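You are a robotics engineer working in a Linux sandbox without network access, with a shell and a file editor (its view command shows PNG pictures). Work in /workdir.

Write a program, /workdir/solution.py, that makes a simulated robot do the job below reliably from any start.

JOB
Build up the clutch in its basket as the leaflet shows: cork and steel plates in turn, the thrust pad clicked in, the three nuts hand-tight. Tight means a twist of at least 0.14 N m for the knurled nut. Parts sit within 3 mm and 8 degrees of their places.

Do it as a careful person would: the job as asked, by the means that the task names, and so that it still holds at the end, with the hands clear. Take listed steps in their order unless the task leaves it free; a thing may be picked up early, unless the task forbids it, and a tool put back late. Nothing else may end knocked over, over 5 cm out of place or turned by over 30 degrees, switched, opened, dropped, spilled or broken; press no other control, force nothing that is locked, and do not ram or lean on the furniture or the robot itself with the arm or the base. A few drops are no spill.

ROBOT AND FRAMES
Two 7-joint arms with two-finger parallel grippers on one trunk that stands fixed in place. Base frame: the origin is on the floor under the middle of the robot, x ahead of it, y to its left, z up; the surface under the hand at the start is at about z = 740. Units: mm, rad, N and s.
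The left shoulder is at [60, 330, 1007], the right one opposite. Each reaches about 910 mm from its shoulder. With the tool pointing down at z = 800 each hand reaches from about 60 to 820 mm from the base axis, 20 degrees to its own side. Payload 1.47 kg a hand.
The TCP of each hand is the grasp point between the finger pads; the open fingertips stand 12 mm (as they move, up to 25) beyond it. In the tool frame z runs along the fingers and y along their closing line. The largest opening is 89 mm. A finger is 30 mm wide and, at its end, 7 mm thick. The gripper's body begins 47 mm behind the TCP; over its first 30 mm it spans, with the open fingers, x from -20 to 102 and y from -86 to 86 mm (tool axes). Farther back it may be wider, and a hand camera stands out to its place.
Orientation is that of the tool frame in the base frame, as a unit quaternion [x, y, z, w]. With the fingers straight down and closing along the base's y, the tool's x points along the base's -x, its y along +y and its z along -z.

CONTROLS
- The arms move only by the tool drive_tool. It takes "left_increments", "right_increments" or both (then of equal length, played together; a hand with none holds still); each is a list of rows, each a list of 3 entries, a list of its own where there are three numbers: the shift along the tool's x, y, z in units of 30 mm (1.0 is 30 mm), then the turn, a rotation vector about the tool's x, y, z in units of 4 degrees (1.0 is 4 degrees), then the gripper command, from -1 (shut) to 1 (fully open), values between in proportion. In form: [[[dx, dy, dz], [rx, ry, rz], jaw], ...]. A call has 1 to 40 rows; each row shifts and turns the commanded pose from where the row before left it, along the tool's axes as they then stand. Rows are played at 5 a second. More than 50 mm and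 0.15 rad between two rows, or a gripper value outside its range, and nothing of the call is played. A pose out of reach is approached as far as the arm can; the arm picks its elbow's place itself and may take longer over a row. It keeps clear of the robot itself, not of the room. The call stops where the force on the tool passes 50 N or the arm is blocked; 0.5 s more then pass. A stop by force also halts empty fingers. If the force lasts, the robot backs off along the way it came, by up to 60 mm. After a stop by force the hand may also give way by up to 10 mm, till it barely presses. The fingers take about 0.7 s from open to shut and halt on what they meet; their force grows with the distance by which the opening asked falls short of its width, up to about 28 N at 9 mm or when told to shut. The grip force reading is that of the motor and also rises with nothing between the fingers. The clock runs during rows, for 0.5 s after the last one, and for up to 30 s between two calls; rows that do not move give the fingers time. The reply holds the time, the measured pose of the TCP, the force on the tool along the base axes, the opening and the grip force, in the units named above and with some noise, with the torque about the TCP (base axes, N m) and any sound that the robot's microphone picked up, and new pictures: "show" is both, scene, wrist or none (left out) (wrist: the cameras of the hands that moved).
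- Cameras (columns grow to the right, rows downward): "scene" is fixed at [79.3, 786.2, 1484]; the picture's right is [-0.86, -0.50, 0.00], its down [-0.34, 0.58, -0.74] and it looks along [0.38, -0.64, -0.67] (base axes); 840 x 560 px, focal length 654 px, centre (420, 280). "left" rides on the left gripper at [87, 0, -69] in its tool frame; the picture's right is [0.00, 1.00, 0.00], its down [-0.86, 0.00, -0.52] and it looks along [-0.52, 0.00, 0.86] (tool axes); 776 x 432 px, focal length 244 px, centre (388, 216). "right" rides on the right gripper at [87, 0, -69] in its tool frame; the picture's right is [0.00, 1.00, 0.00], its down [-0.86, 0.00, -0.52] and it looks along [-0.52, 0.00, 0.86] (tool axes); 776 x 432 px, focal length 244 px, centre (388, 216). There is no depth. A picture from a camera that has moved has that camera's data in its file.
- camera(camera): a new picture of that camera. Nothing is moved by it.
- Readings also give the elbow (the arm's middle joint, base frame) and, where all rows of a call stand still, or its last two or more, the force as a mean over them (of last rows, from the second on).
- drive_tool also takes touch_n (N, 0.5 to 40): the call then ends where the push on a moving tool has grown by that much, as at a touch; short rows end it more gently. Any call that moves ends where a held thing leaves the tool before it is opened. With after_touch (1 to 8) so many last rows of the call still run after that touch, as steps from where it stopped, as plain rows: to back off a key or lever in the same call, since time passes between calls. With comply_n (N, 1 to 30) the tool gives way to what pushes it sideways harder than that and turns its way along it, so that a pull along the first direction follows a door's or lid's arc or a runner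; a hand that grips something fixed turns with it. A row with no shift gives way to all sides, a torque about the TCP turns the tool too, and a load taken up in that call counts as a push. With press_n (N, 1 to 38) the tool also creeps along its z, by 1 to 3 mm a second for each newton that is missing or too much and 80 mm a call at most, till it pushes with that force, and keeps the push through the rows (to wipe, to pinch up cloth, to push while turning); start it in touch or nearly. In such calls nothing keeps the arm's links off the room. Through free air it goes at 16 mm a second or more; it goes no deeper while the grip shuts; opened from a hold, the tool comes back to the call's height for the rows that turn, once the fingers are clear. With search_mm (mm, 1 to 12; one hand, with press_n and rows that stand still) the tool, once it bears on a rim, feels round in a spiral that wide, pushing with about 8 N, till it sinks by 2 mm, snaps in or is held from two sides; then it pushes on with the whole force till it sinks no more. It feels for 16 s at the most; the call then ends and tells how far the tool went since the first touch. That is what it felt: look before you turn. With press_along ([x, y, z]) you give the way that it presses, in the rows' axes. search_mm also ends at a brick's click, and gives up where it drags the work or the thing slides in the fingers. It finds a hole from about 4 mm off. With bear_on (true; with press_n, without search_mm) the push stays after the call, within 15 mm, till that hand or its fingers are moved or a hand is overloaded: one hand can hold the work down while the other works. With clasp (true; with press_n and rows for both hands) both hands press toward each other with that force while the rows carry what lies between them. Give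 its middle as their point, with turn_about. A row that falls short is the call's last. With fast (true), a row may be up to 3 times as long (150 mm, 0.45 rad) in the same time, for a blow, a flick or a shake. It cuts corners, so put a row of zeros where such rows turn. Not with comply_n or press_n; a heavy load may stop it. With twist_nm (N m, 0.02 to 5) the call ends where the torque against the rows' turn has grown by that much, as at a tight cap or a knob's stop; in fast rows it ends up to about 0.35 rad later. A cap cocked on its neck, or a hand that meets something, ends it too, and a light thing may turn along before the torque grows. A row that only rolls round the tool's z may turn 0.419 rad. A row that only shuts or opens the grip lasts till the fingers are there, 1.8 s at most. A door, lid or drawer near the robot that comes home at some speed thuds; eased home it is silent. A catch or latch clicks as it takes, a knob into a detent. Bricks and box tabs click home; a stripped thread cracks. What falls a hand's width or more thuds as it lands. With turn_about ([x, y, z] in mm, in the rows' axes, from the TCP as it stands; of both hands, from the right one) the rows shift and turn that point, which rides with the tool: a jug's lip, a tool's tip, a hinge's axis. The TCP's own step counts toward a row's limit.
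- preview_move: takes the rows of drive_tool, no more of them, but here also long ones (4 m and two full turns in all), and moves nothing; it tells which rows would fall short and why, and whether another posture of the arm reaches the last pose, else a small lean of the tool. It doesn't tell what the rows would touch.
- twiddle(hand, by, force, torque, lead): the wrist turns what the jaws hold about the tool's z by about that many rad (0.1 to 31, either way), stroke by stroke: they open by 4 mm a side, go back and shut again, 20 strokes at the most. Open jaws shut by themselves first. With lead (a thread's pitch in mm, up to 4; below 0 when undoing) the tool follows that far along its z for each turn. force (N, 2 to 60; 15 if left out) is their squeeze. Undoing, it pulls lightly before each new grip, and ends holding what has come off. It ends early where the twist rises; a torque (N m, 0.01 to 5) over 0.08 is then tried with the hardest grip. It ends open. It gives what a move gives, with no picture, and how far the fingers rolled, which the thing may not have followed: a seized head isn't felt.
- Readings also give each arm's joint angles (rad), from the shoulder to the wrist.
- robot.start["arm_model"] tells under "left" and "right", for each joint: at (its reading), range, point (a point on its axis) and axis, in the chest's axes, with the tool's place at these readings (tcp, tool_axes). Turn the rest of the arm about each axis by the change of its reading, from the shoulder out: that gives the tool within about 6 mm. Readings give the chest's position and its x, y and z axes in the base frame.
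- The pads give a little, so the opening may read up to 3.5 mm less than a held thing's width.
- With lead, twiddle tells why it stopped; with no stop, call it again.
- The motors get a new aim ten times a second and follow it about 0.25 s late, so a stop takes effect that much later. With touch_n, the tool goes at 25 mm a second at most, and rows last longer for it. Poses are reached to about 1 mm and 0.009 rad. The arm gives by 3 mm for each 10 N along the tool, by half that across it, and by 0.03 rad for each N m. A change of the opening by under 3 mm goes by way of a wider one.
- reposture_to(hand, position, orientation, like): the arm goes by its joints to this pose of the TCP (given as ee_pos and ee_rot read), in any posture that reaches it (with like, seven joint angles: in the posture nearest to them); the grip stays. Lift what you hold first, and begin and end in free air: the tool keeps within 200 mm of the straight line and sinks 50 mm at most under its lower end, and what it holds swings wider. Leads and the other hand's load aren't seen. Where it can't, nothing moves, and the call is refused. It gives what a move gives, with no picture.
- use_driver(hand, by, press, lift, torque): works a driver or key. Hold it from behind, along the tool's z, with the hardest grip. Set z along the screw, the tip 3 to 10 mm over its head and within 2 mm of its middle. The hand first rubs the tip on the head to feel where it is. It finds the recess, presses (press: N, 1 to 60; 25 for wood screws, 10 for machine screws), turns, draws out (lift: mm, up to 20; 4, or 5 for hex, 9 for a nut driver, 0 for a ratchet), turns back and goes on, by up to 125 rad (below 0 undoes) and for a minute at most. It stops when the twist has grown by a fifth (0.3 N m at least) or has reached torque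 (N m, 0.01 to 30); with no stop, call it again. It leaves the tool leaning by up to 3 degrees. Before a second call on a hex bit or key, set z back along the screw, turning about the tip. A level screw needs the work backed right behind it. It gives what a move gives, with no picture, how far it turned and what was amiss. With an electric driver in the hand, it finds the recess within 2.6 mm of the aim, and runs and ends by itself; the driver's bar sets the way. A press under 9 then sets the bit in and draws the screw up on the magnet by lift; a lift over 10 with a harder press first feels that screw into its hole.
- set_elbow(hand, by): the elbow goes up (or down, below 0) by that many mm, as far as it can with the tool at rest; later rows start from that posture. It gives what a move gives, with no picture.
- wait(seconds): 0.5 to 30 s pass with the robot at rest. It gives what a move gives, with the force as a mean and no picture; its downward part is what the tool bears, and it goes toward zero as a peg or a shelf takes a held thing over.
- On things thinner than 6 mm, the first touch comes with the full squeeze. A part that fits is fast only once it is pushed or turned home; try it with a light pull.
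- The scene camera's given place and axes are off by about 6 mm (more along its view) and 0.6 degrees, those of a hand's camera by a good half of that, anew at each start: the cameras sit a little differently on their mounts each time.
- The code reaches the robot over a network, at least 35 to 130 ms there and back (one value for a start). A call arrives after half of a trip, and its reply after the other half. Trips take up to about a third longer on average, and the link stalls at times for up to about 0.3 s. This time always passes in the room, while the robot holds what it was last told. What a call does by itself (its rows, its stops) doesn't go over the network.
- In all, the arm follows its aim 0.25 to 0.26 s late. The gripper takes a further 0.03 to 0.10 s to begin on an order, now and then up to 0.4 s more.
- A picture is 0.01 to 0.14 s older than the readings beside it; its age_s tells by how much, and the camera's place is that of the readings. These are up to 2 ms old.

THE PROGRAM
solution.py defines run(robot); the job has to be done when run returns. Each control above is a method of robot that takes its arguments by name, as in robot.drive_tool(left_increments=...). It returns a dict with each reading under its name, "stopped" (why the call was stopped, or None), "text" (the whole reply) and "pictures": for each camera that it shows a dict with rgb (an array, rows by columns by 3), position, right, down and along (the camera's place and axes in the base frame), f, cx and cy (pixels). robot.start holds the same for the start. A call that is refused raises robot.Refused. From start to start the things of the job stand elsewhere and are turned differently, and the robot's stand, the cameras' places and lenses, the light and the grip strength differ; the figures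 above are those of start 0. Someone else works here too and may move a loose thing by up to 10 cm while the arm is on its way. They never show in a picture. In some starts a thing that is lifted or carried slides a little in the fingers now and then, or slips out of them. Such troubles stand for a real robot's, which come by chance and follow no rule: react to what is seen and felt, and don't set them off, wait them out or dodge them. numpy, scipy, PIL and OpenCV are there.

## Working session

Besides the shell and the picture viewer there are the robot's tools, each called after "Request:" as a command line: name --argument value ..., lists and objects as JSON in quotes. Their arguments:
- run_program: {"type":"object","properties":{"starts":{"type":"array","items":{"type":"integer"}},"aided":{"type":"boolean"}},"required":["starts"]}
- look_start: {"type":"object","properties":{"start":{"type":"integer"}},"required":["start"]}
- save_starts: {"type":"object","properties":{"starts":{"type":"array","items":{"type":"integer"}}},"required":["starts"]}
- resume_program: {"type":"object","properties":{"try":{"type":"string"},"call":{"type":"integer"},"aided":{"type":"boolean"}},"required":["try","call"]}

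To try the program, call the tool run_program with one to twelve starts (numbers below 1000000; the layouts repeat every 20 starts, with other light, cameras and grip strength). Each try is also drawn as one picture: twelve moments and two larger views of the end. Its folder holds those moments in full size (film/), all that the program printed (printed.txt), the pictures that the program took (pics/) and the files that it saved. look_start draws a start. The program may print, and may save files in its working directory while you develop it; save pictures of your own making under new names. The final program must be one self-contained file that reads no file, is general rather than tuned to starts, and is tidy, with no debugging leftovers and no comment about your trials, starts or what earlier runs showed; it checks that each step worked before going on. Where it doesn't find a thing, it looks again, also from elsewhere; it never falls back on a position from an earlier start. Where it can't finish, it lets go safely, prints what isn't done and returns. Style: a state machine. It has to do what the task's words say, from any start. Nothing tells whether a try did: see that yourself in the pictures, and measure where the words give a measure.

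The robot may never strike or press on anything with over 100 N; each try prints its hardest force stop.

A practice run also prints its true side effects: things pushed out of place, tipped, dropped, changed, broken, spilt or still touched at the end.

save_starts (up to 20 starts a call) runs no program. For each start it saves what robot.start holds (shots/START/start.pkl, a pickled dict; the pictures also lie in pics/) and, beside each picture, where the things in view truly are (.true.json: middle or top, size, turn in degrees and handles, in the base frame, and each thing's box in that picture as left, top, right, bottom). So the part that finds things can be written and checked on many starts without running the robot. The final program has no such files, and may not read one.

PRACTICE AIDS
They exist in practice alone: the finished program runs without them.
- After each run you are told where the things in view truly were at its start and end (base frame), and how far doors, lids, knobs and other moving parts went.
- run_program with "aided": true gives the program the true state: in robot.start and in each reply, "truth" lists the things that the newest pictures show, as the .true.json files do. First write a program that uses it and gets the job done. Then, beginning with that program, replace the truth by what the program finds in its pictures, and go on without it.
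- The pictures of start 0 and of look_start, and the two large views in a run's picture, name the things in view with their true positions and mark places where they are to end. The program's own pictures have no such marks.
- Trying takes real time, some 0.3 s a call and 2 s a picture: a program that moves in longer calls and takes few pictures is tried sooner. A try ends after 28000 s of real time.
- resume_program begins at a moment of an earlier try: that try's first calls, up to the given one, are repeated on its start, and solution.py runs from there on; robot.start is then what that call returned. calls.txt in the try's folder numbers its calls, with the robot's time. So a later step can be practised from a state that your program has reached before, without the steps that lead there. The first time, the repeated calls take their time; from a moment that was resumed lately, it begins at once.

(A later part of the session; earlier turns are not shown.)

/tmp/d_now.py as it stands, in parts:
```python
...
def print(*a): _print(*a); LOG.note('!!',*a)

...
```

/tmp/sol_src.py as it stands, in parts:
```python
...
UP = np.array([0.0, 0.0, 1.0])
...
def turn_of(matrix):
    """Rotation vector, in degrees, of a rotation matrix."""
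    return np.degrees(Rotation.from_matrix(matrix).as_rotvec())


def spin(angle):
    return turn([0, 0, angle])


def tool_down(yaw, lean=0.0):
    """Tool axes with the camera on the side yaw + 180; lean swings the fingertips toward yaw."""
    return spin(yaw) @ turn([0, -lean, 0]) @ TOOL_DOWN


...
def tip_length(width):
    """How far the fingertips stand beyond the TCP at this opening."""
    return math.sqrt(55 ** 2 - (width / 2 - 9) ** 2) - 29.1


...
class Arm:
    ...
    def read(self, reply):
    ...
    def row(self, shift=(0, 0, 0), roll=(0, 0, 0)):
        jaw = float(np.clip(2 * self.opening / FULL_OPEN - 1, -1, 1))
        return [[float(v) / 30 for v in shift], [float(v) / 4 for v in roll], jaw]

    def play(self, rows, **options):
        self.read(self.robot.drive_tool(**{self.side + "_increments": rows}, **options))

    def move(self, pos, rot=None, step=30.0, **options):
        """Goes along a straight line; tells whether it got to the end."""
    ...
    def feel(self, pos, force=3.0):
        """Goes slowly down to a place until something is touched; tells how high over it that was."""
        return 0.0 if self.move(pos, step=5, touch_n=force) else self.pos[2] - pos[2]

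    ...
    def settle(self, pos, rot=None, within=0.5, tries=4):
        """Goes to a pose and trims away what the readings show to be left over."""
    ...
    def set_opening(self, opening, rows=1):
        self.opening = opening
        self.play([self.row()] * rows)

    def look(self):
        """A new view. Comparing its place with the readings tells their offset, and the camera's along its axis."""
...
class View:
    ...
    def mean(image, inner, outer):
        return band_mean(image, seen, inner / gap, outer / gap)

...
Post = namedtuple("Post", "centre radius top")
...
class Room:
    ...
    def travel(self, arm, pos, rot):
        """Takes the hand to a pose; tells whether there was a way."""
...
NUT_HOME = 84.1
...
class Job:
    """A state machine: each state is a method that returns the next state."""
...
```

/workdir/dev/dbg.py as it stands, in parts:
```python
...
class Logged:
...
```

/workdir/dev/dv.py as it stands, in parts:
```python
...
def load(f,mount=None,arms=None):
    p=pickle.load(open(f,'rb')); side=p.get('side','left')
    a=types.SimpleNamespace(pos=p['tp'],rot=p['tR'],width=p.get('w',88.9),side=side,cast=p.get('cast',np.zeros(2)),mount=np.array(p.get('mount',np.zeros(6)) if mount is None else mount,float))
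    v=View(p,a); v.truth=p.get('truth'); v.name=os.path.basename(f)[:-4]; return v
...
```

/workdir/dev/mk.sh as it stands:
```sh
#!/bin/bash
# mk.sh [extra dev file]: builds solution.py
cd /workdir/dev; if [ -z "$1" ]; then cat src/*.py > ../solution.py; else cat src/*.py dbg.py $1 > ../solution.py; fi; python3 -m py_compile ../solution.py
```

View /workdir/v/a.png

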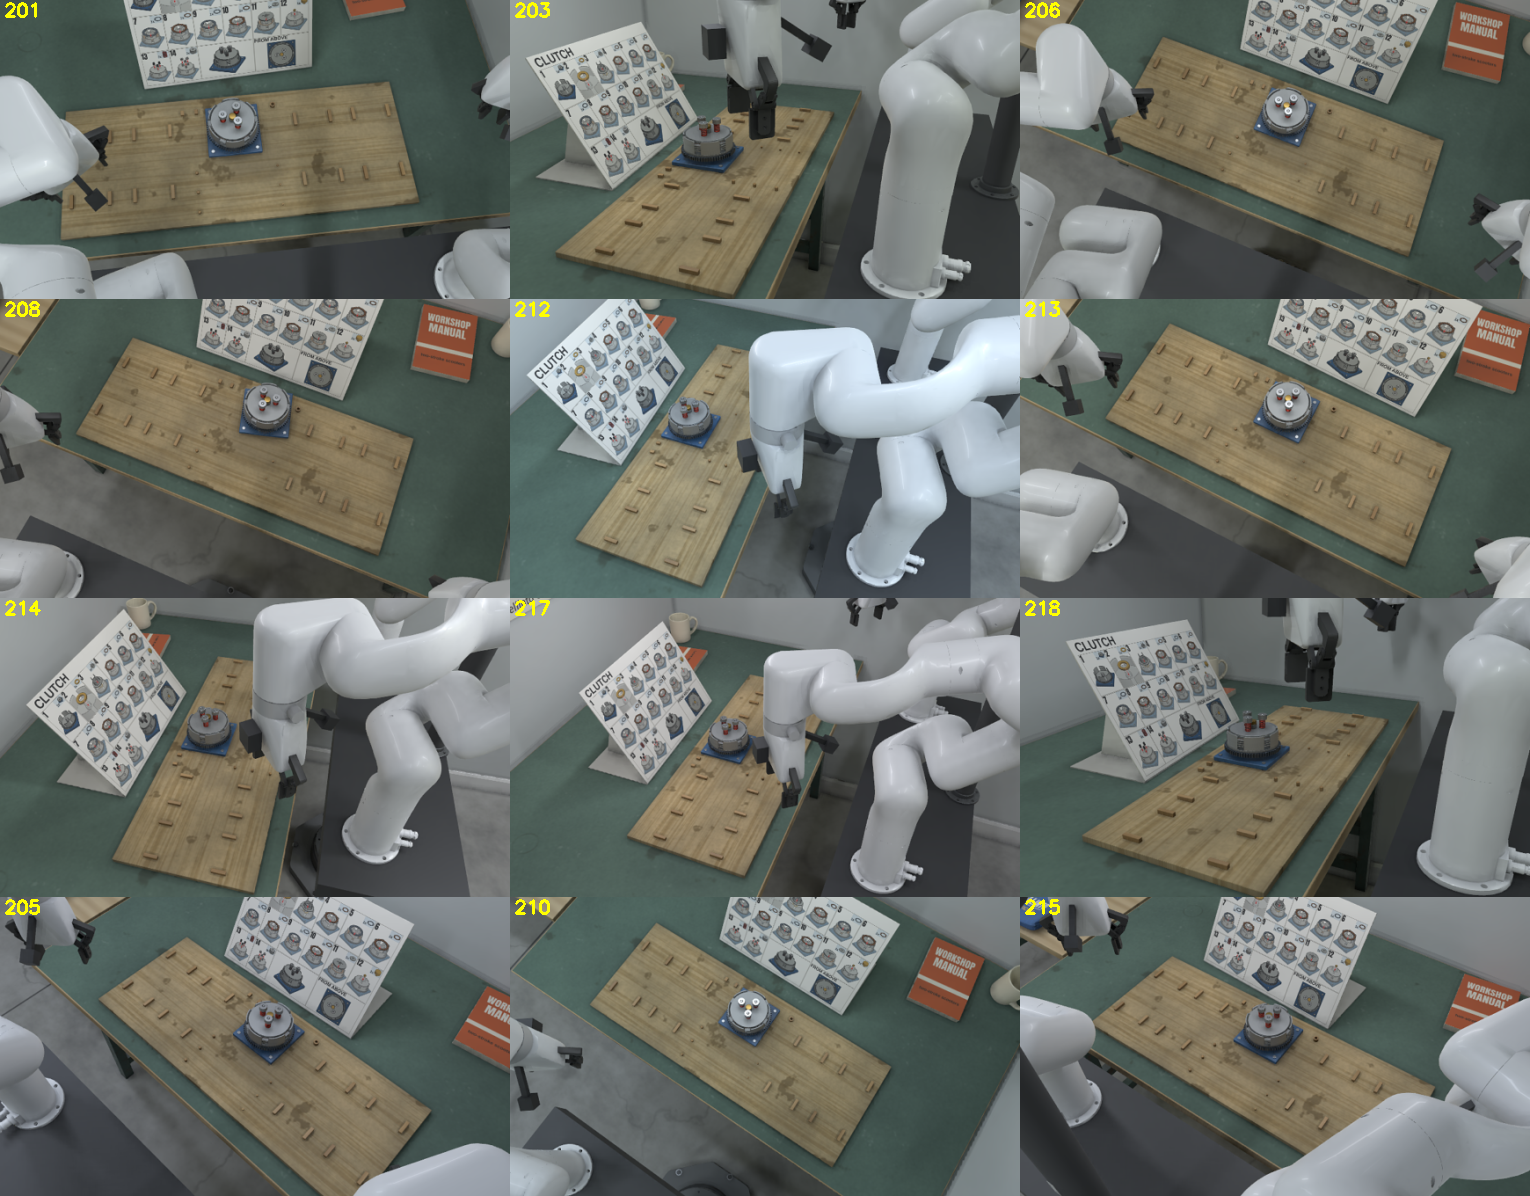

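View /workdir/v/b.png

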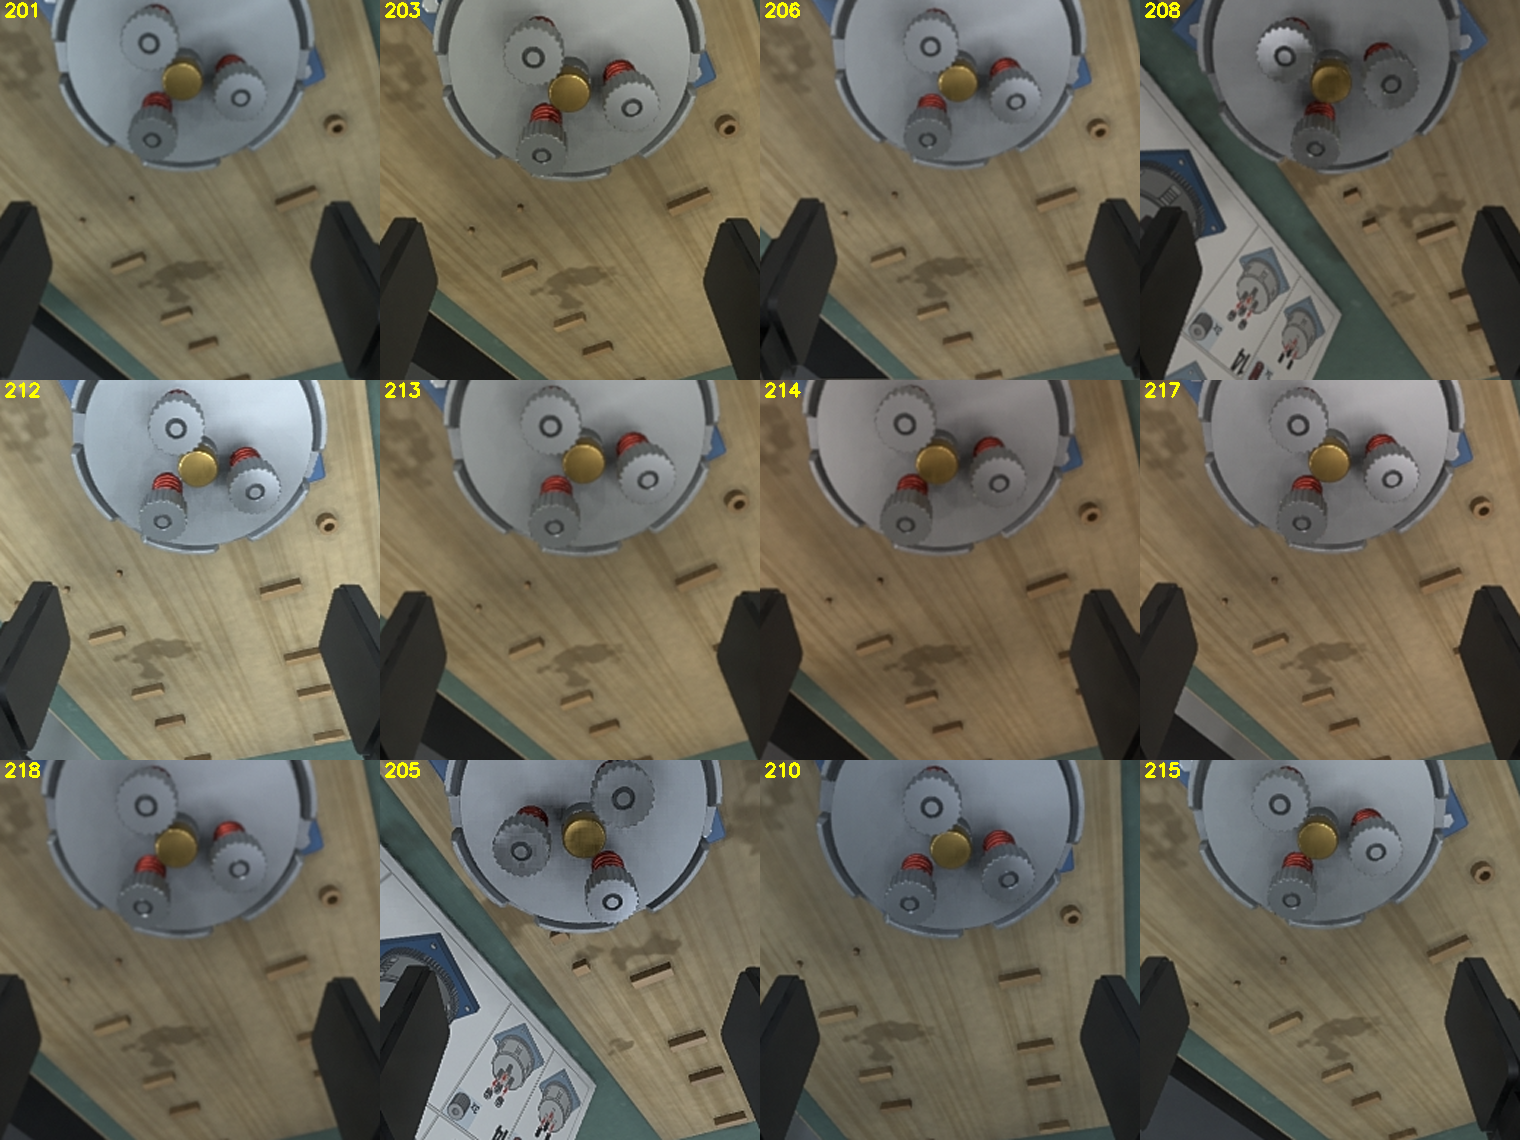

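```bash
cd /workdir/runs; for r in 160 162 164 165 167 169 170 171 175 176 179; do echo -n "$r: "; grep -B2 "heard:.*\(snap\|pop\)" 025_start$r/log.txt | grep -v "^#" | sed -E 's/.* p\[[^,]*,[^,]*,([^]]*)\].*w[0-9.]+/z\1/' | cut -c1-260 | tr '\n' ' '; echo; done; tail -3 030_start213/calls.txt
cd /workdir/dev; cat > xt.py <<'E'

NUTS=[(501,91),(519,60),(482,60)]
def run(robot):
    job=Job(robot); arm=job.left; room=job.room; room.wall=-580
    room.fixed=[Post(np.array([500,70,752.]),60,818),Post(np.array([500,70,752.]),31,849)]
    for yaw in (90,180,270):
        room.travel(arm,np.array([500,70,900.]),tool_down(yaw)); arm.look()
    print('bias',arm.bias)
    def tq(n=10):
        T=[robot.wait(seconds=0.5)['left_ft_torque'][2] for _ in range(n)]; return np.mean(T)
    for x,y in NUTS:
        goal=np.array([x,y,752.3+NUT_HOME+3.5+tip_length(19)])
        arm.set_opening(27)
        assert room.travel(arm,goal+UP*30,tool_down(180))
        arm.settle(goal+UP*18); arm.feel(goal); arm.settle(goal)
        zero=tq(20); arm.set_opening(0,rows=3); r0=arm.rot
        out=['shut %.3f'%(tq()-zero)]
        for step in [0.5]*6+[1]*5+[2]*4:
            arm.play([arm.row(roll=(0,0,step))]); arm.aim_rot=arm.aim_rot@spin(step)
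            out.append('%.1f:%.3f'%(turn_of(r0.T@arm.rot)[2],tq(8)-zero))
        print((x,y),arm.width,arm.force,' '.join(out))
        arm.set_opening(27,rows=3); arm.move(goal+UP*30,step=8)
E
./mk.sh xt.py
```

```text
160: z889.1 z889.6 z859.5 | heard: snap | stopped in row 7 (left hand): TOUCH 
162: z889.6 z889.5 z860.4 | heard: snap | stopped in row 7 (left hand): TOUCH 
164: z865.2 z853.1 | the left tool went since the first touch: [0.7, -0.1, -1.0] | heard: snap | stopped in row 2 (left hand): it sank and bears again, or is held from two sides; the commanded pose is now the measured one 
165: z889.1 z889.0 z859.5 | heard: snap | stopped in row 7 (left hand): TOUCH 
167: z888.9 z888.9 z859.5 | heard: snap | stopped in row 7 (left hand): TOUCH 
169: z865.1 z851.3 | the left tool went since the first touch: [0.0, -0.2, -2.5] | heard: snap | stopped in row 2 (left hand): it sank and bears again, or is held from two sides; the commanded pose is now the measured one 
170: z864.5 z851.6 | the left tool went since the first touch: [-0.5, 0.5, -7.1] | heard: snap | stopped in row 2 (left hand): it sank and bears again, or is held from two sides; the commanded pose is now the measured one z851.7 | heard: pop -- z889.0 z888.3 z859.5 | heard: snap | stopped in row 7 (left hand): TOUCH 
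171: z890.0 z889.2 z859.7 | heard: snap | stopped in row 7 (left hand): TOUCH 
175: z865.7 z852.2 | the left tool went since the first touch: [-0.3, 0.3, -2.0] | heard: snap | stopped in row 2 (left hand): it sank and bears again, or is held from two sides; the commanded pose is now the measured one 
176: z866.4 z853.7 | the left tool went since the first touch: [-0.3, -0.1, -1.6] | heard: snap | stopped in row 2 (left hand): it sank and bears again, or is held from two sides; the commanded pose is now the measured one 
179: z864.9 z851.8 | the left tool went since the first touch: [-0.1, -0.1, -7.2] | heard: snap | stopped in row 2 (left hand): it sank and bears again, or is held from two sides; the commanded pose is now the measured one 
1313 1853.8 s reposture_to
1314 1853.9 s camera
1315 1860.0 s reposture_to
```

Request:
resume_program --try "030_start213" --call 1315 --aided true

```text
start 213: the program crashed; ended at 1870 s after 2 calls; force stops 0; side effects: none; picture: runs/031_start213/film.png
truly, at the start (base frame, mm): clutch basket middle [500.0, 70.0, 784.0], turned -90.0 degrees; thrust washer middle [558.0, 170.0, 762.0], turned -90.0 degrees; clutch hub middle [348.0, 70.0, 781.0], turned -70.0 degrees; cork plate middle [365.0, 260.0, 761.0], turned -60.0 degrees; steel plate middle [365.0, -120.0, 761.0], turned -78.0 degrees; cork plate middle [515.0, 260.0, 761.0], turned -63.0 degrees; steel plate middle [515.0, -120.0, 761.0], turned -107.0 degrees; cork plate middle [365.0, 400.0, 761.0], turned -57.0 degrees; steel plate middle [515.0, -260.0, 761.0], turned -40.0 degrees; cork plate middle [515.0, 400.0, 761.0], turned -61.0 degrees; pressure plate middle [365.0, -260.0, 769.0], turned -75.0 degrees; clutch spring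 middle [255.0, 88.0, 750.0], turned -174.0 degrees; clutch spring middle [403.0, -40.0, 762.0], turned 2.0 degrees; clutch spring middle [265.0, 207.0, 750.0], turned -152.0 degrees; thrust pad middle [260.0, -142.0, 747.0], turned -100.0 degrees; knurled nut middle [273.0, -217.0, 745.0], turned 76.0 degrees
truly, at the end (base frame, mm): clutch basket middle [500.0, 70.0, 784.0], turned -90.0 degrees; clutch hub middle [500.0, 70.0, 819.0], turned -90.0 degrees; cork plate middle [500.0, 70.0, 794.0], turned -150.0 degrees; cork plate middle [500.0, 71.0, 803.0], turned 150.0 degrees; cork plate middle [500.0, 71.0, 799.0], turned 150.0 degrees; cork plate middle [500.0, 70.0, 807.0], turned 150.0 degrees; pressure plate middle [501.0, 70.0, 818.0], turned 31.0 degrees; clutch spring middle [500.0, 91.0, 827.0], turned -24.0 degrees; clutch spring middle [482.0, 60.0, 827.0], turned 122.0 degrees; clutch spring middle [519.0, 60.0, 827.0], turned -74.0 degrees; thrust pad middle [501.0, 70.0, 827.0], turned -112.0 degrees; knurled nut middle [500.0, 91.0, 842.0], turned -53.0 degrees; knurled nut middle [361.0, -202.0, 757.0], turned -47.0 degrees; knurled nut middle [482.0, 60.0, 842.0], turned 72.0 degrees; clutch parts board middle [440.0, 70.0, 750.0], turned -90.0 degrees; clutch leaflet middle [743.0, -12.0, 873.0], turned -93.0 degrees
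Traceback (most recent call last):
  File "solution.py", line 1754, in run
    room.travel(arm,np.array([500,70,900.]),tool_down(yaw)); arm.look()
                                                             ~~~~~~~~^^
  File "solution.py", line 1746, in look
    v=_look(self); v.n=self.robot.n; keep(v,f'v{v.n:04d}',self.robot.truth); return v
                                               ^^^^^^^^^
TypeError: unsupported format string passed to function.__format__
```

```bash
cd /workdir/dev; sed -i 's/NUTS=.*/NUTS=[(500.5,91),(482,60)]/; s/    job=Job(robot);/    robot=Logged(robot); job=Job(robot);/; s/^def run(robot):/TMAX=4000\ndef run(robot):/' xt.py; cat xt.py; ./mk.sh xt.py
```

```text
NUTS=[(500.5,91),(482,60)]
TMAX=4000
def run(robot):
    robot=Logged(robot); job=Job(robot); arm=job.left; room=job.room; room.wall=-580
    room.fixed=[Post(np.array([500,70,752.]),60,818),Post(np.array([500,70,752.]),31,849)]
    for yaw in (90,180,270):
        room.travel(arm,np.array([500,70,900.]),tool_down(yaw)); arm.look()
    print('bias',arm.bias)
    def tq(n=10):
        T=[robot.wait(seconds=0.5)['left_ft_torque'][2] for _ in range(n)]; return np.mean(T)
    for x,y in NUTS:
        goal=np.array([x,y,752.3+NUT_HOME+3.5+tip_length(19)])
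        arm.set_opening(27)
        assert room.travel(arm,goal+UP*30,tool_down(180))
        arm.settle(goal+UP*18); arm.feel(goal); arm.settle(goal)
        zero=tq(20); arm.set_opening(0,rows=3); r0=arm.rot
        out=['shut %.3f'%(tq()-zero)]
        for step in [0.5]*6+[1]*5+[2]*4:
            arm.play([arm.row(roll=(0,0,step))]); arm.aim_rot=arm.aim_rot@spin(step)
            out.append('%.1f:%.3f'%(turn_of(r0.T@arm.rot)[2],tq(8)-zero))
        print((x,y),arm.width,arm.force,' '.join(out))
        arm.set_opening(27,rows=3); arm.move(goal+UP*30,step=8)
```

Request:
resume_program --try "030_start213" --call 1315 --aided true

```text
start 213: the program ran to its end; ended at 2260 s after 355 calls; force stops 0; side effects: none; picture: runs/032_start213/film.png
truly, at the start (base frame, mm): clutch basket middle [500.0, 70.0, 784.0], turned -90.0 degrees; thrust washer middle [558.0, 170.0, 762.0], turned -90.0 degrees; clutch hub middle [348.0, 70.0, 781.0], turned -70.0 degrees; cork plate middle [365.0, 260.0, 761.0], turned -60.0 degrees; steel plate middle [365.0, -120.0, 761.0], turned -78.0 degrees; cork plate middle [515.0, 260.0, 761.0], turned -63.0 degrees; steel plate middle [515.0, -120.0, 761.0], turned -107.0 degrees; cork plate middle [365.0, 400.0, 761.0], turned -57.0 degrees; steel plate middle [515.0, -260.0, 761.0], turned -40.0 degrees; cork plate middle [515.0, 400.0, 761.0], turned -61.0 degrees; pressure plate middle [365.0, -260.0, 769.0], turned -75.0 degrees; clutch spring middle [255.0, 88.0, 750.0], turned -174.0 degrees; clutch spring middle [403.0, -40.0, 762.0], turned 2.0 degrees; clutch spring middle [265.0, 207.0, 750.0], turned -152.0 degrees; thrust pad middle [260.0, -142.0, 747.0], turned -100.0 degrees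; knurled nut middle [273.0, -217.0, 745.0], turned 76.0 degrees
truly, at the end (base frame, mm): clutch basket middle [500.0, 70.0, 784.0], turned -90.0 degrees; clutch hub middle [500.0, 70.0, 819.0], turned -91.0 degrees; cork plate middle [500.0, 70.0, 803.0], turned 149.0 degrees; cork plate middle [500.0, 70.0, 799.0], turned 149.0 degrees; cork plate middle [500.0, 70.0, 807.0], turned 149.0 degrees; pressure plate middle [501.0, 70.0, 818.0], turned 30.0 degrees; clutch spring middle [500.0, 91.0, 827.0], turned -26.0 degrees; clutch spring middle [482.0, 60.0, 827.0], turned 120.0 degrees; clutch spring middle [519.0, 59.0, 827.0], turned -75.0 degrees; thrust pad middle [501.0, 70.0, 827.0], turned -113.0 degrees; knurled nut middle [501.0, 91.0, 842.0], turned -60.0 degrees; knurled nut middle [362.0, -202.0, 757.0], turned -47.0 degrees; knurled nut middle [482.0, 60.0, 842.0], turned 60.0 degrees; clutch parts board middle [440.0, 70.0, 750.0], turned -90.0 degrees; clutch leaflet middle [743.0, -12.0, 873.0], turned -93.0 degrees
bias [-0.22023487  0.35905755  0.79474119]
(500.5, 91) 18.7 [ 0.5 -0.2  0.3] shut 0.015 0.6:0.003 0.9:0.011 1.6:0.006 1.9:0.034 2.4:0.022 3.0:0.025 4.1:0.032 5.2:0.032 6.1:0.022 7.0:0.035 8.0:0.049 10.1:0.051 11.7:0.057 14.0:0.065 16.0:0.060
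(482, 60) 18.3 [-0.1 -1.   0.4] shut -0.018 0.3:0.026 0.8:0.020 1.3:0.024 1.8:0.032 2.3:0.030 2.7:0.029 3.9:0.029 4.8:0.029 5.8:0.030 6.7:0.030 7.7:0.041 9.8:0.043 11.7:0.036 13.7:0.036 15.6:0.060
```

```bash
cd /workdir/dev; grep -l "twiddle" *.py src*/*.py ../runs/*/solution.py | head -30; grep -h "twiddle" ../runs/*/log.txt | cut -c1-420 | head -30; ls ../runs | tr '\n' ' '
```

```text
src_v1/g_job.py
src_v2/g_job.py
../runs/015_start5/solution.py
../runs/016_start5/solution.py
../runs/017_start5/solution.py
../runs/018_start5/solution.py
../runs/019_start20/solution.py
../runs/019_start21/solution.py
../runs/019_start22/solution.py
../runs/019_start24/solution.py
../runs/019_start27/solution.py
../runs/019_start28/solution.py
../runs/019_start30/solution.py
../runs/019_start31/solution.py
../runs/019_start35/solution.py
../runs/019_start36/solution.py
../runs/019_start39/solution.py
../runs/019_start5/solution.py
../runs/020_start22/solution.py
../runs/020_start5/solution.py
../runs/021_start20/solution.py
../runs/021_start21/solution.py
../runs/021_start22/solution.py
../runs/021_start24/solution.py
../runs/021_start25/solution.py
../runs/021_start27/solution.py
../runs/021_start28/solution.py
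../runs/021_start30/solution.py
../runs/021_start31/solution.py
../runs/021_start35/solution.py
914 twiddle {hand: left,by: 25,force: 15,torque: 0.2,lead: 1} t1200.4 p[550.1,90.0,872.1] ypr[-9.9,0.0,-0.3] f[-1.0,-0.2,-0.2] w28.5 | fingers rolled: 18.5 | strokes: 7
915 twiddle {hand: left,by: 25,force: 15,torque: 0.2,lead: 1} t1267.9 p[549.5,90.5,869.6] ypr[-40.1,0.0,0.9] f[0.5,0.7,-0.6] w28.5 | fingers rolled: 19.373 | strokes: 7
916 twiddle {hand: left,by: 25,force: 15,torque: 0.2,lead: 1} t1299.7 p[550.2,90.4,869.6] ypr[99.4,-0.9,-0.9] f[0.2,0.0,-0.4] w28.5 | fingers rolled: 3.7 | strokes: 4 | stopped: the twist at the wrist rose to the torque asked for
917 twiddle {hand: left,by: 25,force: 15,torque: 0.2,lead: 1} t1312.1 p[550.1,90.4,869.7] ypr[129.3,-0.3,-1.2] f[0.3,0.3,-0.4] w29.0 | fingers rolled: 0.471 | strokes: 2 | stopped: the twist at the wrist rose to the torque asked for
918 twiddle {hand: left,by: 25,force: 15,torque: 0.2,lead: 1} t1338.2 p[549.5,90.2,869.0] ypr[-167.8,1.2,-0.8] f[-0.3,-0.4,-0.4] w28.2 | fingers rolled: 0.733 | strokes: 3 | stopped: the twist at the wrist rose to the torque asked for
919 twiddle {hand: left,by: 25,force: 15,torque: 0.2,lead: 1} t1349.4 p[549.6,90.9,869.1] ypr[-177.8,1.0,-0.8] f[0.3,0.3,0.0] w28.5 | fingers rolled: 0.157 | strokes: 2 | stopped: the twist at the wrist rose to the torque asked for
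962 twiddle {hand: left,by: 25,force: 15,torque: 0.2,lead: 1} t1461.9 p[532.6,59.3,873.0] ypr[-35.6,0.0,0.1] f[0.8,-0.1,-0.3] w28.4 | fingers rolled: 19.024 | strokes: 7
963 twiddle {hand: left,by: 25,force: 15,torque: 0.2,lead: 1} t1529.8 p[531.1,60.2,870.5] ypr[-35.9,-0.1,0.9] f[0.3,0.0,0.2] w28.4 | fingers rolled: 18.85 | strokes: 7
964 twiddle {hand: left,by: 25,force: 15,torque: 0.2,lead: 1} t1560.9 p[531.6,59.6,869.8] ypr[158.8,0.1,-1.1] f[-1.1,0.6,0.2] w29.0 | fingers rolled: 3.752 | strokes: 4 | stopped: the twist at the wrist rose to the torque asked for
965 twiddle {hand: left,by: 25,force: 15,torque: 0.2,lead: 1} t1572.1 p[531.6,59.5,869.8] ypr[136.4,-0.3,-0.9] f[0.1,-0.4,-0.4] w29.0 | fingers rolled: 0.209 | strokes: 2 | stopped: the twist at the wrist rose to the torque asked for
966 twiddle {hand: left,by: 25,force: 15,torque: 0.2,lead: 1} t1584.8 p[531.5,59.3,869.9] ypr[104.4,-0.5,-0.8] f[-0.1,-0.6,0.3] w28.5 | fingers rolled: 0.401 | strokes: 2 | stopped: the twist at the wrist rose to the torque asked for
967 twiddle {hand: left,by: 25,force: 15,torque: 0.2,lead: 1} t1597.8 p[531.6,59.6,869.4] ypr[133.9,0.0,-1.0] f[0.0,0.5,0.3] w27.6 | fingers rolled: 0.471 | strokes: 2 | stopped: the twist at the wrist rose to the torque asked for
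1015 twiddle {hand: left,by: 25,force: 15,torque: 0.2,lead: 1} t1705.4 p[567.6,58.4,873.3] ypr[-30.7,-0.2,1.1] f[-0.2,0.2,-0.1] w28.5 | fingers rolled: 18.85 | strokes: 7
1016 twiddle {hand: left,by: 25,force: 15,torque: 0.2,lead: 1} t1773.9 p[567.9,57.8,870.5] ypr[-30.7,0.2,-0.1] f[-0.2,-0.1,0.6] w28.5 | fingers rolled: 18.85 | strokes: 7
1017 twiddle {hand: left,by: 25,force: 15,torque: 0.2,lead: 1} t1810.1 p[567.8,58.5,870.2] ypr[163.3,-0.5,-1.0] f[-0.3,-0.1,0.8] w28.8 | fingers rolled: 3.77 | strokes: 4 | stopped: the twist at the wrist rose to the torque asked for
1018 twiddle {hand: left,by: 25,force: 15,torque: 0.2,lead: 1} t1829.2 p[567.6,59.2,869.7] ypr[108.2,-1.3,-0.2] f[-0.6,0.5,1.0] w28.2 | fingers rolled: 0.855 | strokes: 2 | stopped: the twist at the wrist rose to the torque asked for
1019 twiddle {hand: left,by: 25,force: 15,torque: 0.2,lead: 1} t1841.2 p[568.6,58.4,869.7] ypr[79.0,-1.2,0.0] f[-0.4,-0.5,0.2] w29.1 | fingers rolled: 0.192 | strokes: 2 | stopped: the twist at the wrist rose to the torque asked for
1020 twiddle {hand: left,by: 25,force: 15,torque: 0.2,lead: 1} t1855.9 p[567.6,58.4,870.0] ypr[80.9,-1.3,-0.1] f[-0.1,0.2,0.2] w28.5 | fingers rolled: 0.855 | strokes: 2 | stopped: the twist at the wrist rose to the torque asked for
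735 twiddle {hand: left,by: 25,force: 15,torque: 0.2,lead: 1} t1073.8 p[549.6,190.6,870.9] ypr[4.6,-0.3,0.7] f[-0.4,0.4,-0.1] w28.7 | fingers rolled: 18.5 | strokes: 7
738 twiddle {hand: left,by: 25,force: 15,torque: 0.2,lead: 1} t1153.8 p[550.4,190.7,867.2] ypr[13.3,-0.3,0.8] f[0.4,0.5,-0.3] w28.7 | fingers rolled: 18.151 | strokes: 8 | stopped: it turns too hard, or the strokes slip, at about 0.17 N m
743 twiddle {hand: left,by: 25,force: 15,torque: 0.2,lead: 1} t1176.4 p[550.9,191.5,867.4] ypr[177.7,-0.2,0.0] f[0.2,-0.5,-0.2] w28.7 | fingers rolled: 0.209 | strokes: 2 | stopped: the twist at the wrist rose to the torque asked for
748 twiddle {hand: left,by: 25,force: 15,torque: 0.2,lead: 1} t1190.6 p[551.0,191.6,867.3] ypr[169.6,-0.4,-0.1] f[0.3,-0.1,0.1] w28.7 | fingers rolled: 0.035 | strokes: 2 | stopped: the twist at the wrist rose to the torque asked for
783 twiddle {hand: left,by: 25,force: 15,torque: 0.2,lead: 1} t1291.7 p[531.7,159.2,871.3] ypr[4.8,-0.3,0.7] f[0.1,-0.1,-0.3] w28.7 | fingers rolled: 18.5 | strokes: 7
788 twiddle {hand: left,by: 25,force: 15,torque: 0.2,lead: 1} t1362.6 p[532.0,160.2,868.4] ypr[-5.8,-0.6,-0.5] f[-0.1,-0.2,0.2] w28.6 | fingers rolled: 19.024 | strokes: 7
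793 twiddle {hand: left,by: 25,force: 15,torque: 0.2,lead: 1} t1387.1 p[531.4,160.6,868.0] ypr[119.3,0.3,0.3] f[-0.1,-0.1,-0.4] w28.6 | fingers rolled: 0.593 | strokes: 3 | stopped: the twist at the wrist rose to the torque asked for
797 twiddle {hand: left,by: 25,force: 15,torque: 0.2,lead: 1} t1400.4 p[532.2,159.5,868.2] ypr[114.0,-0.1,0.2] f[0.1,-0.5,0.3] w28.6 | fingers rolled: 0.035 | strokes: 2 | stopped: the twist at the wrist rose to the torque asked for
838 twiddle {hand: left,by: 25,force: 15,torque: 0.2,lead: 1} t1505.5 p[568.7,160.6,870.8] ypr[-0.6,-0.5,0.3] f[1.3,1.1,-0.2] w28.5 | fingers rolled: 18.5 | strokes: 7
843 twiddle {hand: left,by: 25,force: 15,torque: 0.2,lead: 1} t1576.3 p[567.7,159.2,868.1] ypr[-32.2,-0.6,0.4] f[0.7,0.2,0.1] w28.5 | fingers rolled: 19.373 | strokes: 7
848 twiddle {hand: left,by: 25,force: 15,torque: 0.2,lead: 1} t1600.5 p[568.1,159.5,868.5] ypr[174.8,-0.2,-0.1] f[0.1,0.7,0.7] w28.2 | fingers rolled: 0.489 | strokes: 2 | stopped: the twist at the wrist rose to the torque asked for
852 twiddle {hand: left,by: 25,force: 15,torque: 0.2,lead: 1} t1615.6 p[568.1,159.7,868.5] ypr[145.2,0.0,-0.1] f[0.0,-0.3,-0.2] w28.2 | fingers rolled: 0.401 | strokes: 2 | stopped: the twist at the wrist rose to the torque asked for
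002_start1 003_start0 004_start0 006_start0 007_start0 008_start0 009_start0 010_start0 011_start20 011_start21 012_start27 012_start35 013_start1 013_start15 013_start7 013_start8 014_start1 014_start15 014_start7 014_start8 015_start5 016_start5 017_start5 018_start5 019_start20 019_start21 019_start22 019_start24 019_start27 019_start28 019_start30 019_start31 019_start35 019_start36 019_start39 019_start5 020_start22 020_start5 021_start20 021_start21 021_start22 021_start24 021_start25 021_start27 021_start28 021_start30 021_start31 021_start35 021_start36 021_start39 022_start43 022_start45 022_start46 022_start53 022_start65 022_start66 022_start73 022_start85 023_start101 023_start103 023_start106 023_start108 023_start109 023_start112 023_start113 023_start114 023_start117 023_start118 023_start125 023_start126 024_start140 024_start144 024_start149 024_start153 025_start160 025_start162 025_start164 025_start165 025_start167 025_start169 025_start170 025_start171 025_start173 025_start175 025_start176 025_start179 029_start15 029_start173 029_start27 030_start201 030_start203 030_start205 030_start206 030_start208 030_start210 030_start212 030_start213 030_start214 030_start215 030_start217 030_start218 031_start213 032_start213 
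```

```bash
cd /workdir/runs; sed -n 1,60p 032_start213/log.txt | cut -c1-200 | sed -n 8,20p; grep -n "twist_nm" 025_start1[67]*/log.txt | grep "stopped" | sed -E 's/.*start([0-9]+).log.txt:[0-9]+:/\1 /; s/ t[0-9.]+ p.*w1[0-9.]+//; s/\(left hand.*//' | awk '{printf "%s | ", $0; if (NR%2==0) print ""}' | cut -c1-220
```

```text
8 reposture_to {hand: left} t1879.3 p[500.7,91.0,896.1] ypr[-179.9,0.0,-0.1] f[-0.4,0.7,-1.2] w26.6
9 drv {left: 1} t1880.3 p[500.3,92.0,883.2] ypr[-179.8,0.0,-0.1] f[0.1,-0.2,-0.8] w26.6
10 drv {left: 1} t1881.1 p[500.9,90.9,883.3] ypr[-179.8,0.0,-0.1] f[0.3,0.2,1.0] w26.6
11 drv {left: 4,touch_n: 3.0} t1882.5 p[500.0,89.9,865.1] ypr[-179.8,0.0,-0.1] f[0.4,-0.8,0.0] w26.6
12 drv {left: 1} t1883.3 p[500.2,90.0,865.5] ypr[-179.8,0.0,-0.1] f[0.0,0.2,0.2] w26.6
13 drv {left: 1} t1884.2 p[501.1,90.6,864.6] ypr[-179.8,0.0,-0.1] f[-0.1,0.9,0.1] w26.6
14 wait {seconds: 0.5} t1885.3 p[501.0,90.5,864.6] ypr[-179.8,0.0,-0.1] f[0.1,-0.6,0.4] w26.6
15 wait {seconds: 0.5} t1886.4 p[501.0,90.5,864.6] ypr[-179.8,0.0,-0.1] f[-1.0,-0.3,0.0] w26.6
16 wait {seconds: 0.5} t1887.5 p[501.0,90.5,864.6] ypr[-179.8,0.0,-0.1] f[-0.9,0.0,-1.4] w26.6
17 wait {seconds: 0.5} t1888.6 p[501.0,90.5,864.6] ypr[-179.8,0.0,-0.1] f[-0.6,0.3,0.5] w26.6
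18 wait {seconds: 0.5} t1889.7 p[501.0,90.5,864.6] ypr[-179.8,0.0,-0.1] f[-1.0,-0.6,0.0] w26.6
19 wait {seconds: 0.5} t1890.8 p[501.0,90.5,864.6] ypr[-179.8,0.0,-0.1] f[0.1,0.7,0.2] w26.6
20 wait {seconds: 0.5} t1892.0 p[501.0,90.5,864.6] ypr[-179.8,0.0,-0.1] f[-0.8,-0.1,0.8] w26.6
160 812 drv {left: 13,twist_nm: 0.17} tq[0.04,-0.02,-0.06] j7 -1.745 | stopped in row 12  | 160 821 drv {left: 26,twist_nm: 0.17} tq[0.0,-0.02,-0.04] j7 -0.36 | stopped in row 4  | 
160 915 drv {left: 13,twist_nm: 0.17} tq[-0.03,0.01,-0.02] j7 -1.988 | stopped in row 13  | 160 924 drv {left: 25,twist_nm: 0.17} tq[-0.02,-0.02,-0.03] j7 -0.96 | stopped in row 10  | 
160 1148 drv {left: 13,twist_nm: 0.17} tq[0.0,0.03,-0.01] j7 -2.367 | stopped in row 13  | 160 1157 drv {left: 25,twist_nm: 0.17} tq[0.01,0.01,0.02] j7 -0.414 | stopped in row 4  | 
162 831 drv {left: 14,twist_nm: 0.17} tq[0.01,0.02,-0.08] j7 -1.047 | stopped in row 11  | 162 840 drv {left: 26,twist_nm: 0.17} tq[0.02,0.04,-0.05] j7 -0.11 | stopped in row 3  | 
162 926 drv {left: 14,twist_nm: 0.17} tq[-0.01,-0.01,-0.08] j7 -1.096 | stopped in row 11  | 162 935 drv {left: 26,twist_nm: 0.17} tq[-0.04,0.01,-0.01] j7 -0.106 | stopped in row 3  | 
162 1025 drv {left: 13,twist_nm: 0.17} tq[0.0,0.01,-0.01] j7 -1.784 | stopped in row 13  | 162 1033 drv {left: 26,twist_nm: 0.17} tq[0.01,0.0,-0.06] j7 -0.223 | stopped in row 3  | 
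164 773 drv {left: 14,twist_nm: 0.17} tq[0.03,0.01,-0.08] j7 -1.107 | stopped in row 11  | 164 781 drv {left: 26,twist_nm: 0.17} tq[-0.03,0.02,-0.09] j7 -0.126 | stopped in row 3  | 
164 861 drv {left: 14,twist_nm: 0.17} tq[-0.04,0.02,-0.15] j7 -1.112 | stopped in row 11  | 164 868 drv {left: 26,twist_nm: 0.17} tq[0.02,0.0,-0.14] j7 -0.134 | stopped in row 3  | 
164 1074 drv {left: 13,twist_nm: 0.17} tq[0.05,0.0,-0.14] j7 -2.14 | stopped in row 13  | 164 1081 drv {left: 25,twist_nm: 0.17} tq[0.02,0.03,-0.07] j7 -0.162 | stopped in row 3  | 
165 837 drv {left: 13,twist_nm: 0.17} tq[0.0,0.01,-0.08] j7 -1.784 | stopped in row 12  | 165 845 drv {left: 26,twist_nm: 0.17} tq[-0.02,0.04,-0.07] j7 -0.407 | stopped in row 5  | 
165 935 drv {left: 13,twist_nm: 0.17} tq[-0.02,0.06,-0.07] j7 -1.99 | stopped in row 13  | 165 942 drv {left: 25,twist_nm: 0.17} tq[-0.02,0.01,-0.04] j7 -0.45 | stopped in row 5  | 
165 1033 drv {left: 13,twist_nm: 0.17} tq[-0.02,0.02,-0.04] j7 -2.375 | stopped in row 13  | 165 1042 drv {left: 25,twist_nm: 0.17} tq[-0.02,-0.02,-0.09] j7 -0.401 | stopped in row 4  | 
167 1187 drv {left: 14,twist_nm: 0.17} tq[0.0,-0.01,-0.14] j7 -0.806 | stopped in row 10  | 167 1194 drv {left: 26,twist_nm: 0.17} tq[-0.01,-0.02,-0.07] j7 -0.438 | stopped in row 6  | 
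167 1311 drv {left: 14,twist_nm: 0.17} tq[-0.02,0.01,-0.1] j7 -1.072 | stopped in row 11  | 167 1319 drv {left: 26,twist_nm: 0.17} tq[-0.06,0.0,-0.06] j7 -0.098 | stopped in row 3  | 
167 1433 drv {left: 13,twist_nm: 0.17} tq[-0.05,0.02,-0.07] j7 -1.983 | stopped in row 13  | 167 1442 drv {left: 26,twist_nm: 0.17} tq[0.0,0.0,-0.05] j7 -0.405 | stopped in row 5  | 
169 869 drv {left: 13,twist_nm: 0.17} tq[-0.01,-0.04,-0.11] j7 -1.183 | stopped in row 11  | 169 876 drv {left: 26,twist_nm: 0.17} tq[0.01,-0.05,-0.05] j7 -0.206 | stopped in row 3  | 
169 969 drv {left: 14,twist_nm: 0.17} tq[-0.04,0.02,-0.11] j7 -1.625 | stopped in row 13  | 169 978 drv {left: 26,twist_nm: 0.17} tq[0.0,-0.03,-0.07] j7 -0.112 | stopped in row 2  | 
169 1074 drv {left: 13,twist_nm: 0.17} tq[-0.03,0.03,-0.03] j7 -1.901 | stopped in row 13  | 169 1082 drv {left: 25,twist_nm: 0.17} tq[0.03,-0.02,-0.07] j7 -0.464 | stopped in row 5  | 
170 1034 drv {left: 13,twist_nm: 0.17} tq[-0.03,0.05,0.01] j7 1.838 | stopped in row 3  | 170 1043 drv {left: 40,twist_nm: 0.17} tq[0.01,-0.01,0.0] j7 1.777 | stopped in row 2  | 
170 1168 drv {left: 13,twist_nm: 0.17} tq[0.02,-0.05,0.03] j7 -2.361 | stopped in row 13  | 170 1175 drv {left: 25,twist_nm: 0.17} tq[-0.03,-0.01,-0.05] j7 -0.435 | stopped in row 4  | 
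170 1274 drv {left: 13,twist_nm: 0.17} tq[-0.05,-0.02,-0.04] j7 2.023 | stopped in row 3  | 170 1283 drv {left: 40,twist_nm: 0.17} tq[0.0,0.03,0.03] j7 1.958 | stopped in row 3  | 
171 938 drv {left: 14,twist_nm: 0.17} tq[-0.02,0.01,-0.04] j7 -0.403 | stopped in row 10  | 171 946 drv {left: 26,twist_nm: 0.17} tq[0.02,-0.01,-0.03] j7 -0.054 | stopped in row 2  | 
171 1028 drv {left: 14,twist_nm: 0.17} tq[-0.04,0.03,-0.06] j7 -0.536 | stopped in row 9  | 171 1035 drv {left: 26,twist_nm: 0.17} tq[-0.03,0.04,-0.06] j7 -0.117 | stopped in row 3  | 
171 1144 drv {left: 14,twist_nm: 0.17} tq[-0.01,0.01,-0.06] j7 -0.918 | stopped in row 10  | 171 1153 drv {left: 26,twist_nm: 0.17} tq[0.03,0.01,-0.1] j7 -0.51 | stopped in row 7  | 
175 973 drv {left: 14,twist_nm: 0.17} tq[0.08,-0.02,-0.09] j7 -0.503 | stopped in row 9  | 175 981 drv {left: 26,twist_nm: 0.17} tq[-0.01,0.0,0.02] j7 -0.103 | stopped in row 3  | 
175 1090 drv {left: 14,twist_nm: 0.17} tq[-0.03,0.02,0.03] j7 -0.49 | stopped in row 10  | 175 1097 drv {left: 26,twist_nm: 0.17} tq[-0.01,0.0,-0.05] j7 -0.058 | stopped in row 2  | 
175 1215 drv {left: 14,twist_nm: 0.17} tq[-0.01,0.0,-0.09] j7 -1.477 | stopped in row 12  | 175 1224 drv {left: 26,twist_nm: 0.17} tq[0.0,-0.02,0.07] j7 -0.494 | stopped in row 6  | 
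176 806 drv {left: 14,twist_nm: 0.17} tq[-0.01,-0.03,-0.06] j7 -0.215 | stopped in row 8  | 176 813 drv {left: 26,twist_nm: 0.17} tq[0.02,-0.03,-0.05] j7 -0.255 | stopped in row 3  | 
176 926 drv {left: 14,twist_nm: 0.17} tq[0.0,-0.03,-0.11] j7 -0.487 | stopped in row 9  | 176 933 drv {left: 26,twist_nm: 0.17} tq[0.03,0.05,-0.04] j7 -0.047 | stopped in row 2  | 
176 1022 drv {left: 14,twist_nm: 0.17} tq[-0.01,0.04,-0.14] j7 -0.339 | stopped in row 9  | 176 1029 drv {left: 26,twist_nm: 0.17} tq[-0.03,0.02,-0.08] j7 -0.07 | stopped in row 3  | 
179 871 drv {left: 14,twist_nm: 0.17} tq[-0.02,-0.03,-0.08] j7 -1.395 | stopped in row 12  | 179 880 drv {left: 26,twist_nm: 0.17} tq[0.02,0.0,-0.05] j7 -0.421 | stopped in row 5  | 
179 1061 drv {left: 14,twist_nm: 0.17} tq[0.04,0.02,-0.15] j7 -1.119 | stopped in row 11  | 179 1070 drv {left: 26,twist_nm: 0.17} tq[-0.04,0.03,-0.06] j7 -0.154 | stopped in row 3  | 
179 1191 drv {left: 13,twist_nm: 0.17} tq[0.08,0.06,-0.07] j7 -1.686 | stopped in row 13  | 179 1200 drv {left: 26,twist_nm: 0.17} tq[0.06,-0.03,-0.06] j7 -0.284 | stopped in row 4  | 
```

```bash
cd /workdir/dev; cat > xt.py <<'E'

NUTS=[(500.5,91),(482,60)]
TMAX=4000
def run(robot):
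    robot=Logged(robot); job=Job(robot); arm=job.left; room=job.room; room.wall=-580
    room.fixed=[Post(np.array([500,70,752.]),60,818),Post(np.array([500,70,752.]),31,849)]
    arm.bias=np.array([-0.2,0.36,0.8])
    def yaw(x,y):
        T=robot.camera(camera='left')['truth']
        t=[t for t in T if 'nut' in t['name'] and math.hypot(t['centre'][0]-x,t['centre'][1]-y)<5]
        return (t[0]['yaw'],t[0]['centre'][2]) if t else None
    for k,(x,y) in enumerate(NUTS):
        goal=np.array([x,y,752.3+NUT_HOME+3.5+tip_length(19)])
        arm.set_opening(27)
        assert room.travel(arm,goal+UP*30,tool_down(180))
        arm.feel(goal); arm.settle(goal)
        print('nut',(x,y),yaw(x,y))
        for pace,tw in ((0.5,0.14),(0.2,0.14),(0.5,0.17),(0.5,0.2),(1,0.25))[:5-k]:
            arm.set_opening(0,rows=2); r0=arm.rot
            o=robot.drive_tool(left_increments=[arm.row(roll=(0,0,pace))]*(30 if pace>.3 else 40),twist_nm=tw); arm.read(o); arm.aim,arm.aim_rot=arm.pos,arm.rot
            T=[o['left_ft_torque'][2]]+[robot.wait(seconds=0.5)['left_ft_torque'][2] for _ in range(2)]
            a=turn_of(r0.T@arm.rot)[2]; arm.set_opening(25)
            print(' deg/s',pace*5,'limit',tw,'rolled %.1f'%a,(o['stopped'] or 'NO STOP')[:22],T,'nut',yaw(x,y))
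        arm.move(goal+UP*30,step=8)
E
python3 - <<'E'
import pickle
p=pickle.load(open('/workdir/runs/032_start213/v0002.pkl','rb')); print([t for t in p['truth'] if 'nut' in str(t)][:1])
E
./mk.sh xt.py
```

```text
[{'name': 'knurled nut', 'centre': [500.0, 91.0, 842.0], 'size': [19.0, 19.0, 11.0], 'yaw': -53.0, 'tilt': 0, 'foot_top_z': [837.0, 848.0]}]
```

Request:
resume_program --try "030_start213" --call 1315 --aided true

```text
start 213: the program ran to its end; ended at 1977 s after 71 calls; force stops 0; side effects: none; picture: runs/033_start213/film.png
truly, at the start (base frame, mm): clutch basket middle [500.0, 70.0, 784.0], turned -90.0 degrees; thrust washer middle [558.0, 170.0, 762.0], turned -90.0 degrees; clutch hub middle [348.0, 70.0, 781.0], turned -70.0 degrees; cork plate middle [365.0, 260.0, 761.0], turned -60.0 degrees; steel plate middle [365.0, -120.0, 761.0], turned -78.0 degrees; cork plate middle [515.0, 260.0, 761.0], turned -63.0 degrees; steel plate middle [515.0, -120.0, 761.0], turned -107.0 degrees; cork plate middle [365.0, 400.0, 761.0], turned -57.0 degrees; steel plate middle [515.0, -260.0, 761.0], turned -40.0 degrees; cork plate middle [515.0, 400.0, 761.0], turned -61.0 degrees; pressure plate middle [365.0, -260.0, 769.0], turned -75.0 degrees; clutch spring middle [255.0, 88.0, 750.0], turned -174.0 degrees; clutch spring middle [403.0, -40.0, 762.0], turned 2.0 degrees; clutch spring middle [265.0, 207.0, 750.0], turned -152.0 degrees; thrust pad middle [260.0, -142.0, 747.0], turned -100.0 degrees; knurled nut middle [273.0, -217.0, 745.0], turned 76.0 degrees
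truly, at the end (base frame, mm): clutch basket middle [500.0, 70.0, 784.0], turned -90.0 degrees; clutch hub middle [500.0, 70.0, 819.0], turned -91.0 degrees; cork plate middle [500.0, 70.0, 794.0], turned -151.0 degrees; cork plate middle [500.0, 70.0, 803.0], turned 149.0 degrees; cork plate middle [500.0, 70.0, 799.0], turned 149.0 degrees; cork plate middle [500.0, 70.0, 807.0], turned 149.0 degrees; pressure plate middle [501.0, 70.0, 818.0], turned 30.0 degrees; clutch spring middle [500.0, 91.0, 827.0], turned -27.0 degrees; clutch spring middle [482.0, 60.0, 827.0], turned 119.0 degrees; clutch spring middle [518.0, 59.0, 827.0], turned -75.0 degrees; thrust pad middle [501.0, 70.0, 827.0], turned -113.0 degrees; knurled nut middle [501.0, 91.0, 842.0], turned -67.0 degrees; knurled nut middle [362.0, -202.0, 757.0], turned -47.0 degrees; knurled nut middle [482.0, 60.0, 842.0], turned 56.0 degrees; clutch parts board middle [440.0, 70.0, 750.0], turned -90.0 degrees; clutch leaflet middle [743.0, -12.0, 873.0], turned -93.0 degrees
nut (500.5, 91) (-53.0, 842.0)
 deg/s 2.5 limit 0.14 rolled 9.5 stopped in row 20 (lef [0.02, 0.04, 0.0] nut (-55.0, 842.0)
 deg/s 1.0 limit 0.14 rolled 1.2 stopped in row 8 (left [0.0, -0.05, 0.02] nut (-56.0, 842.0)
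 deg/s 2.5 limit 0.17 rolled 3.1 stopped in row 8 (left [0.01, 0.02, 0.01] nut (-58.0, 842.0)
 deg/s 2.5 limit 0.2 rolled 4.9 stopped in row 12 (lef [-0.07, -0.04, -0.04] nut (-61.0, 842.0)
 deg/s 5 limit 0.25 rolled 29.9 NO STOP [0.02, 0.0, 0.03] nut (-67.0, 842.0)
nut (482, 60) (72.0, 842.0)
 deg/s 2.5 limit 0.14 rolled 13.3 stopped in row 28 (lef [0.0, 0.0, 0.01] nut (62.0, 842.0)
 deg/s 1.0 limit 0.14 rolled 0.6 stopped in row 6 (left [-0.03, 0.02, 0.01] nut (61.0, 842.0)
 deg/s 2.5 limit 0.17 rolled 1.4 stopped in row 4 (left [0.02, 0.0, -0.02] nut (60.0, 842.0)
 deg/s 2.5 limit 0.2 rolled 6.9 stopped in row 15 (lef [0.03, 0.01, 0.02] nut (56.0, 842.0)
```

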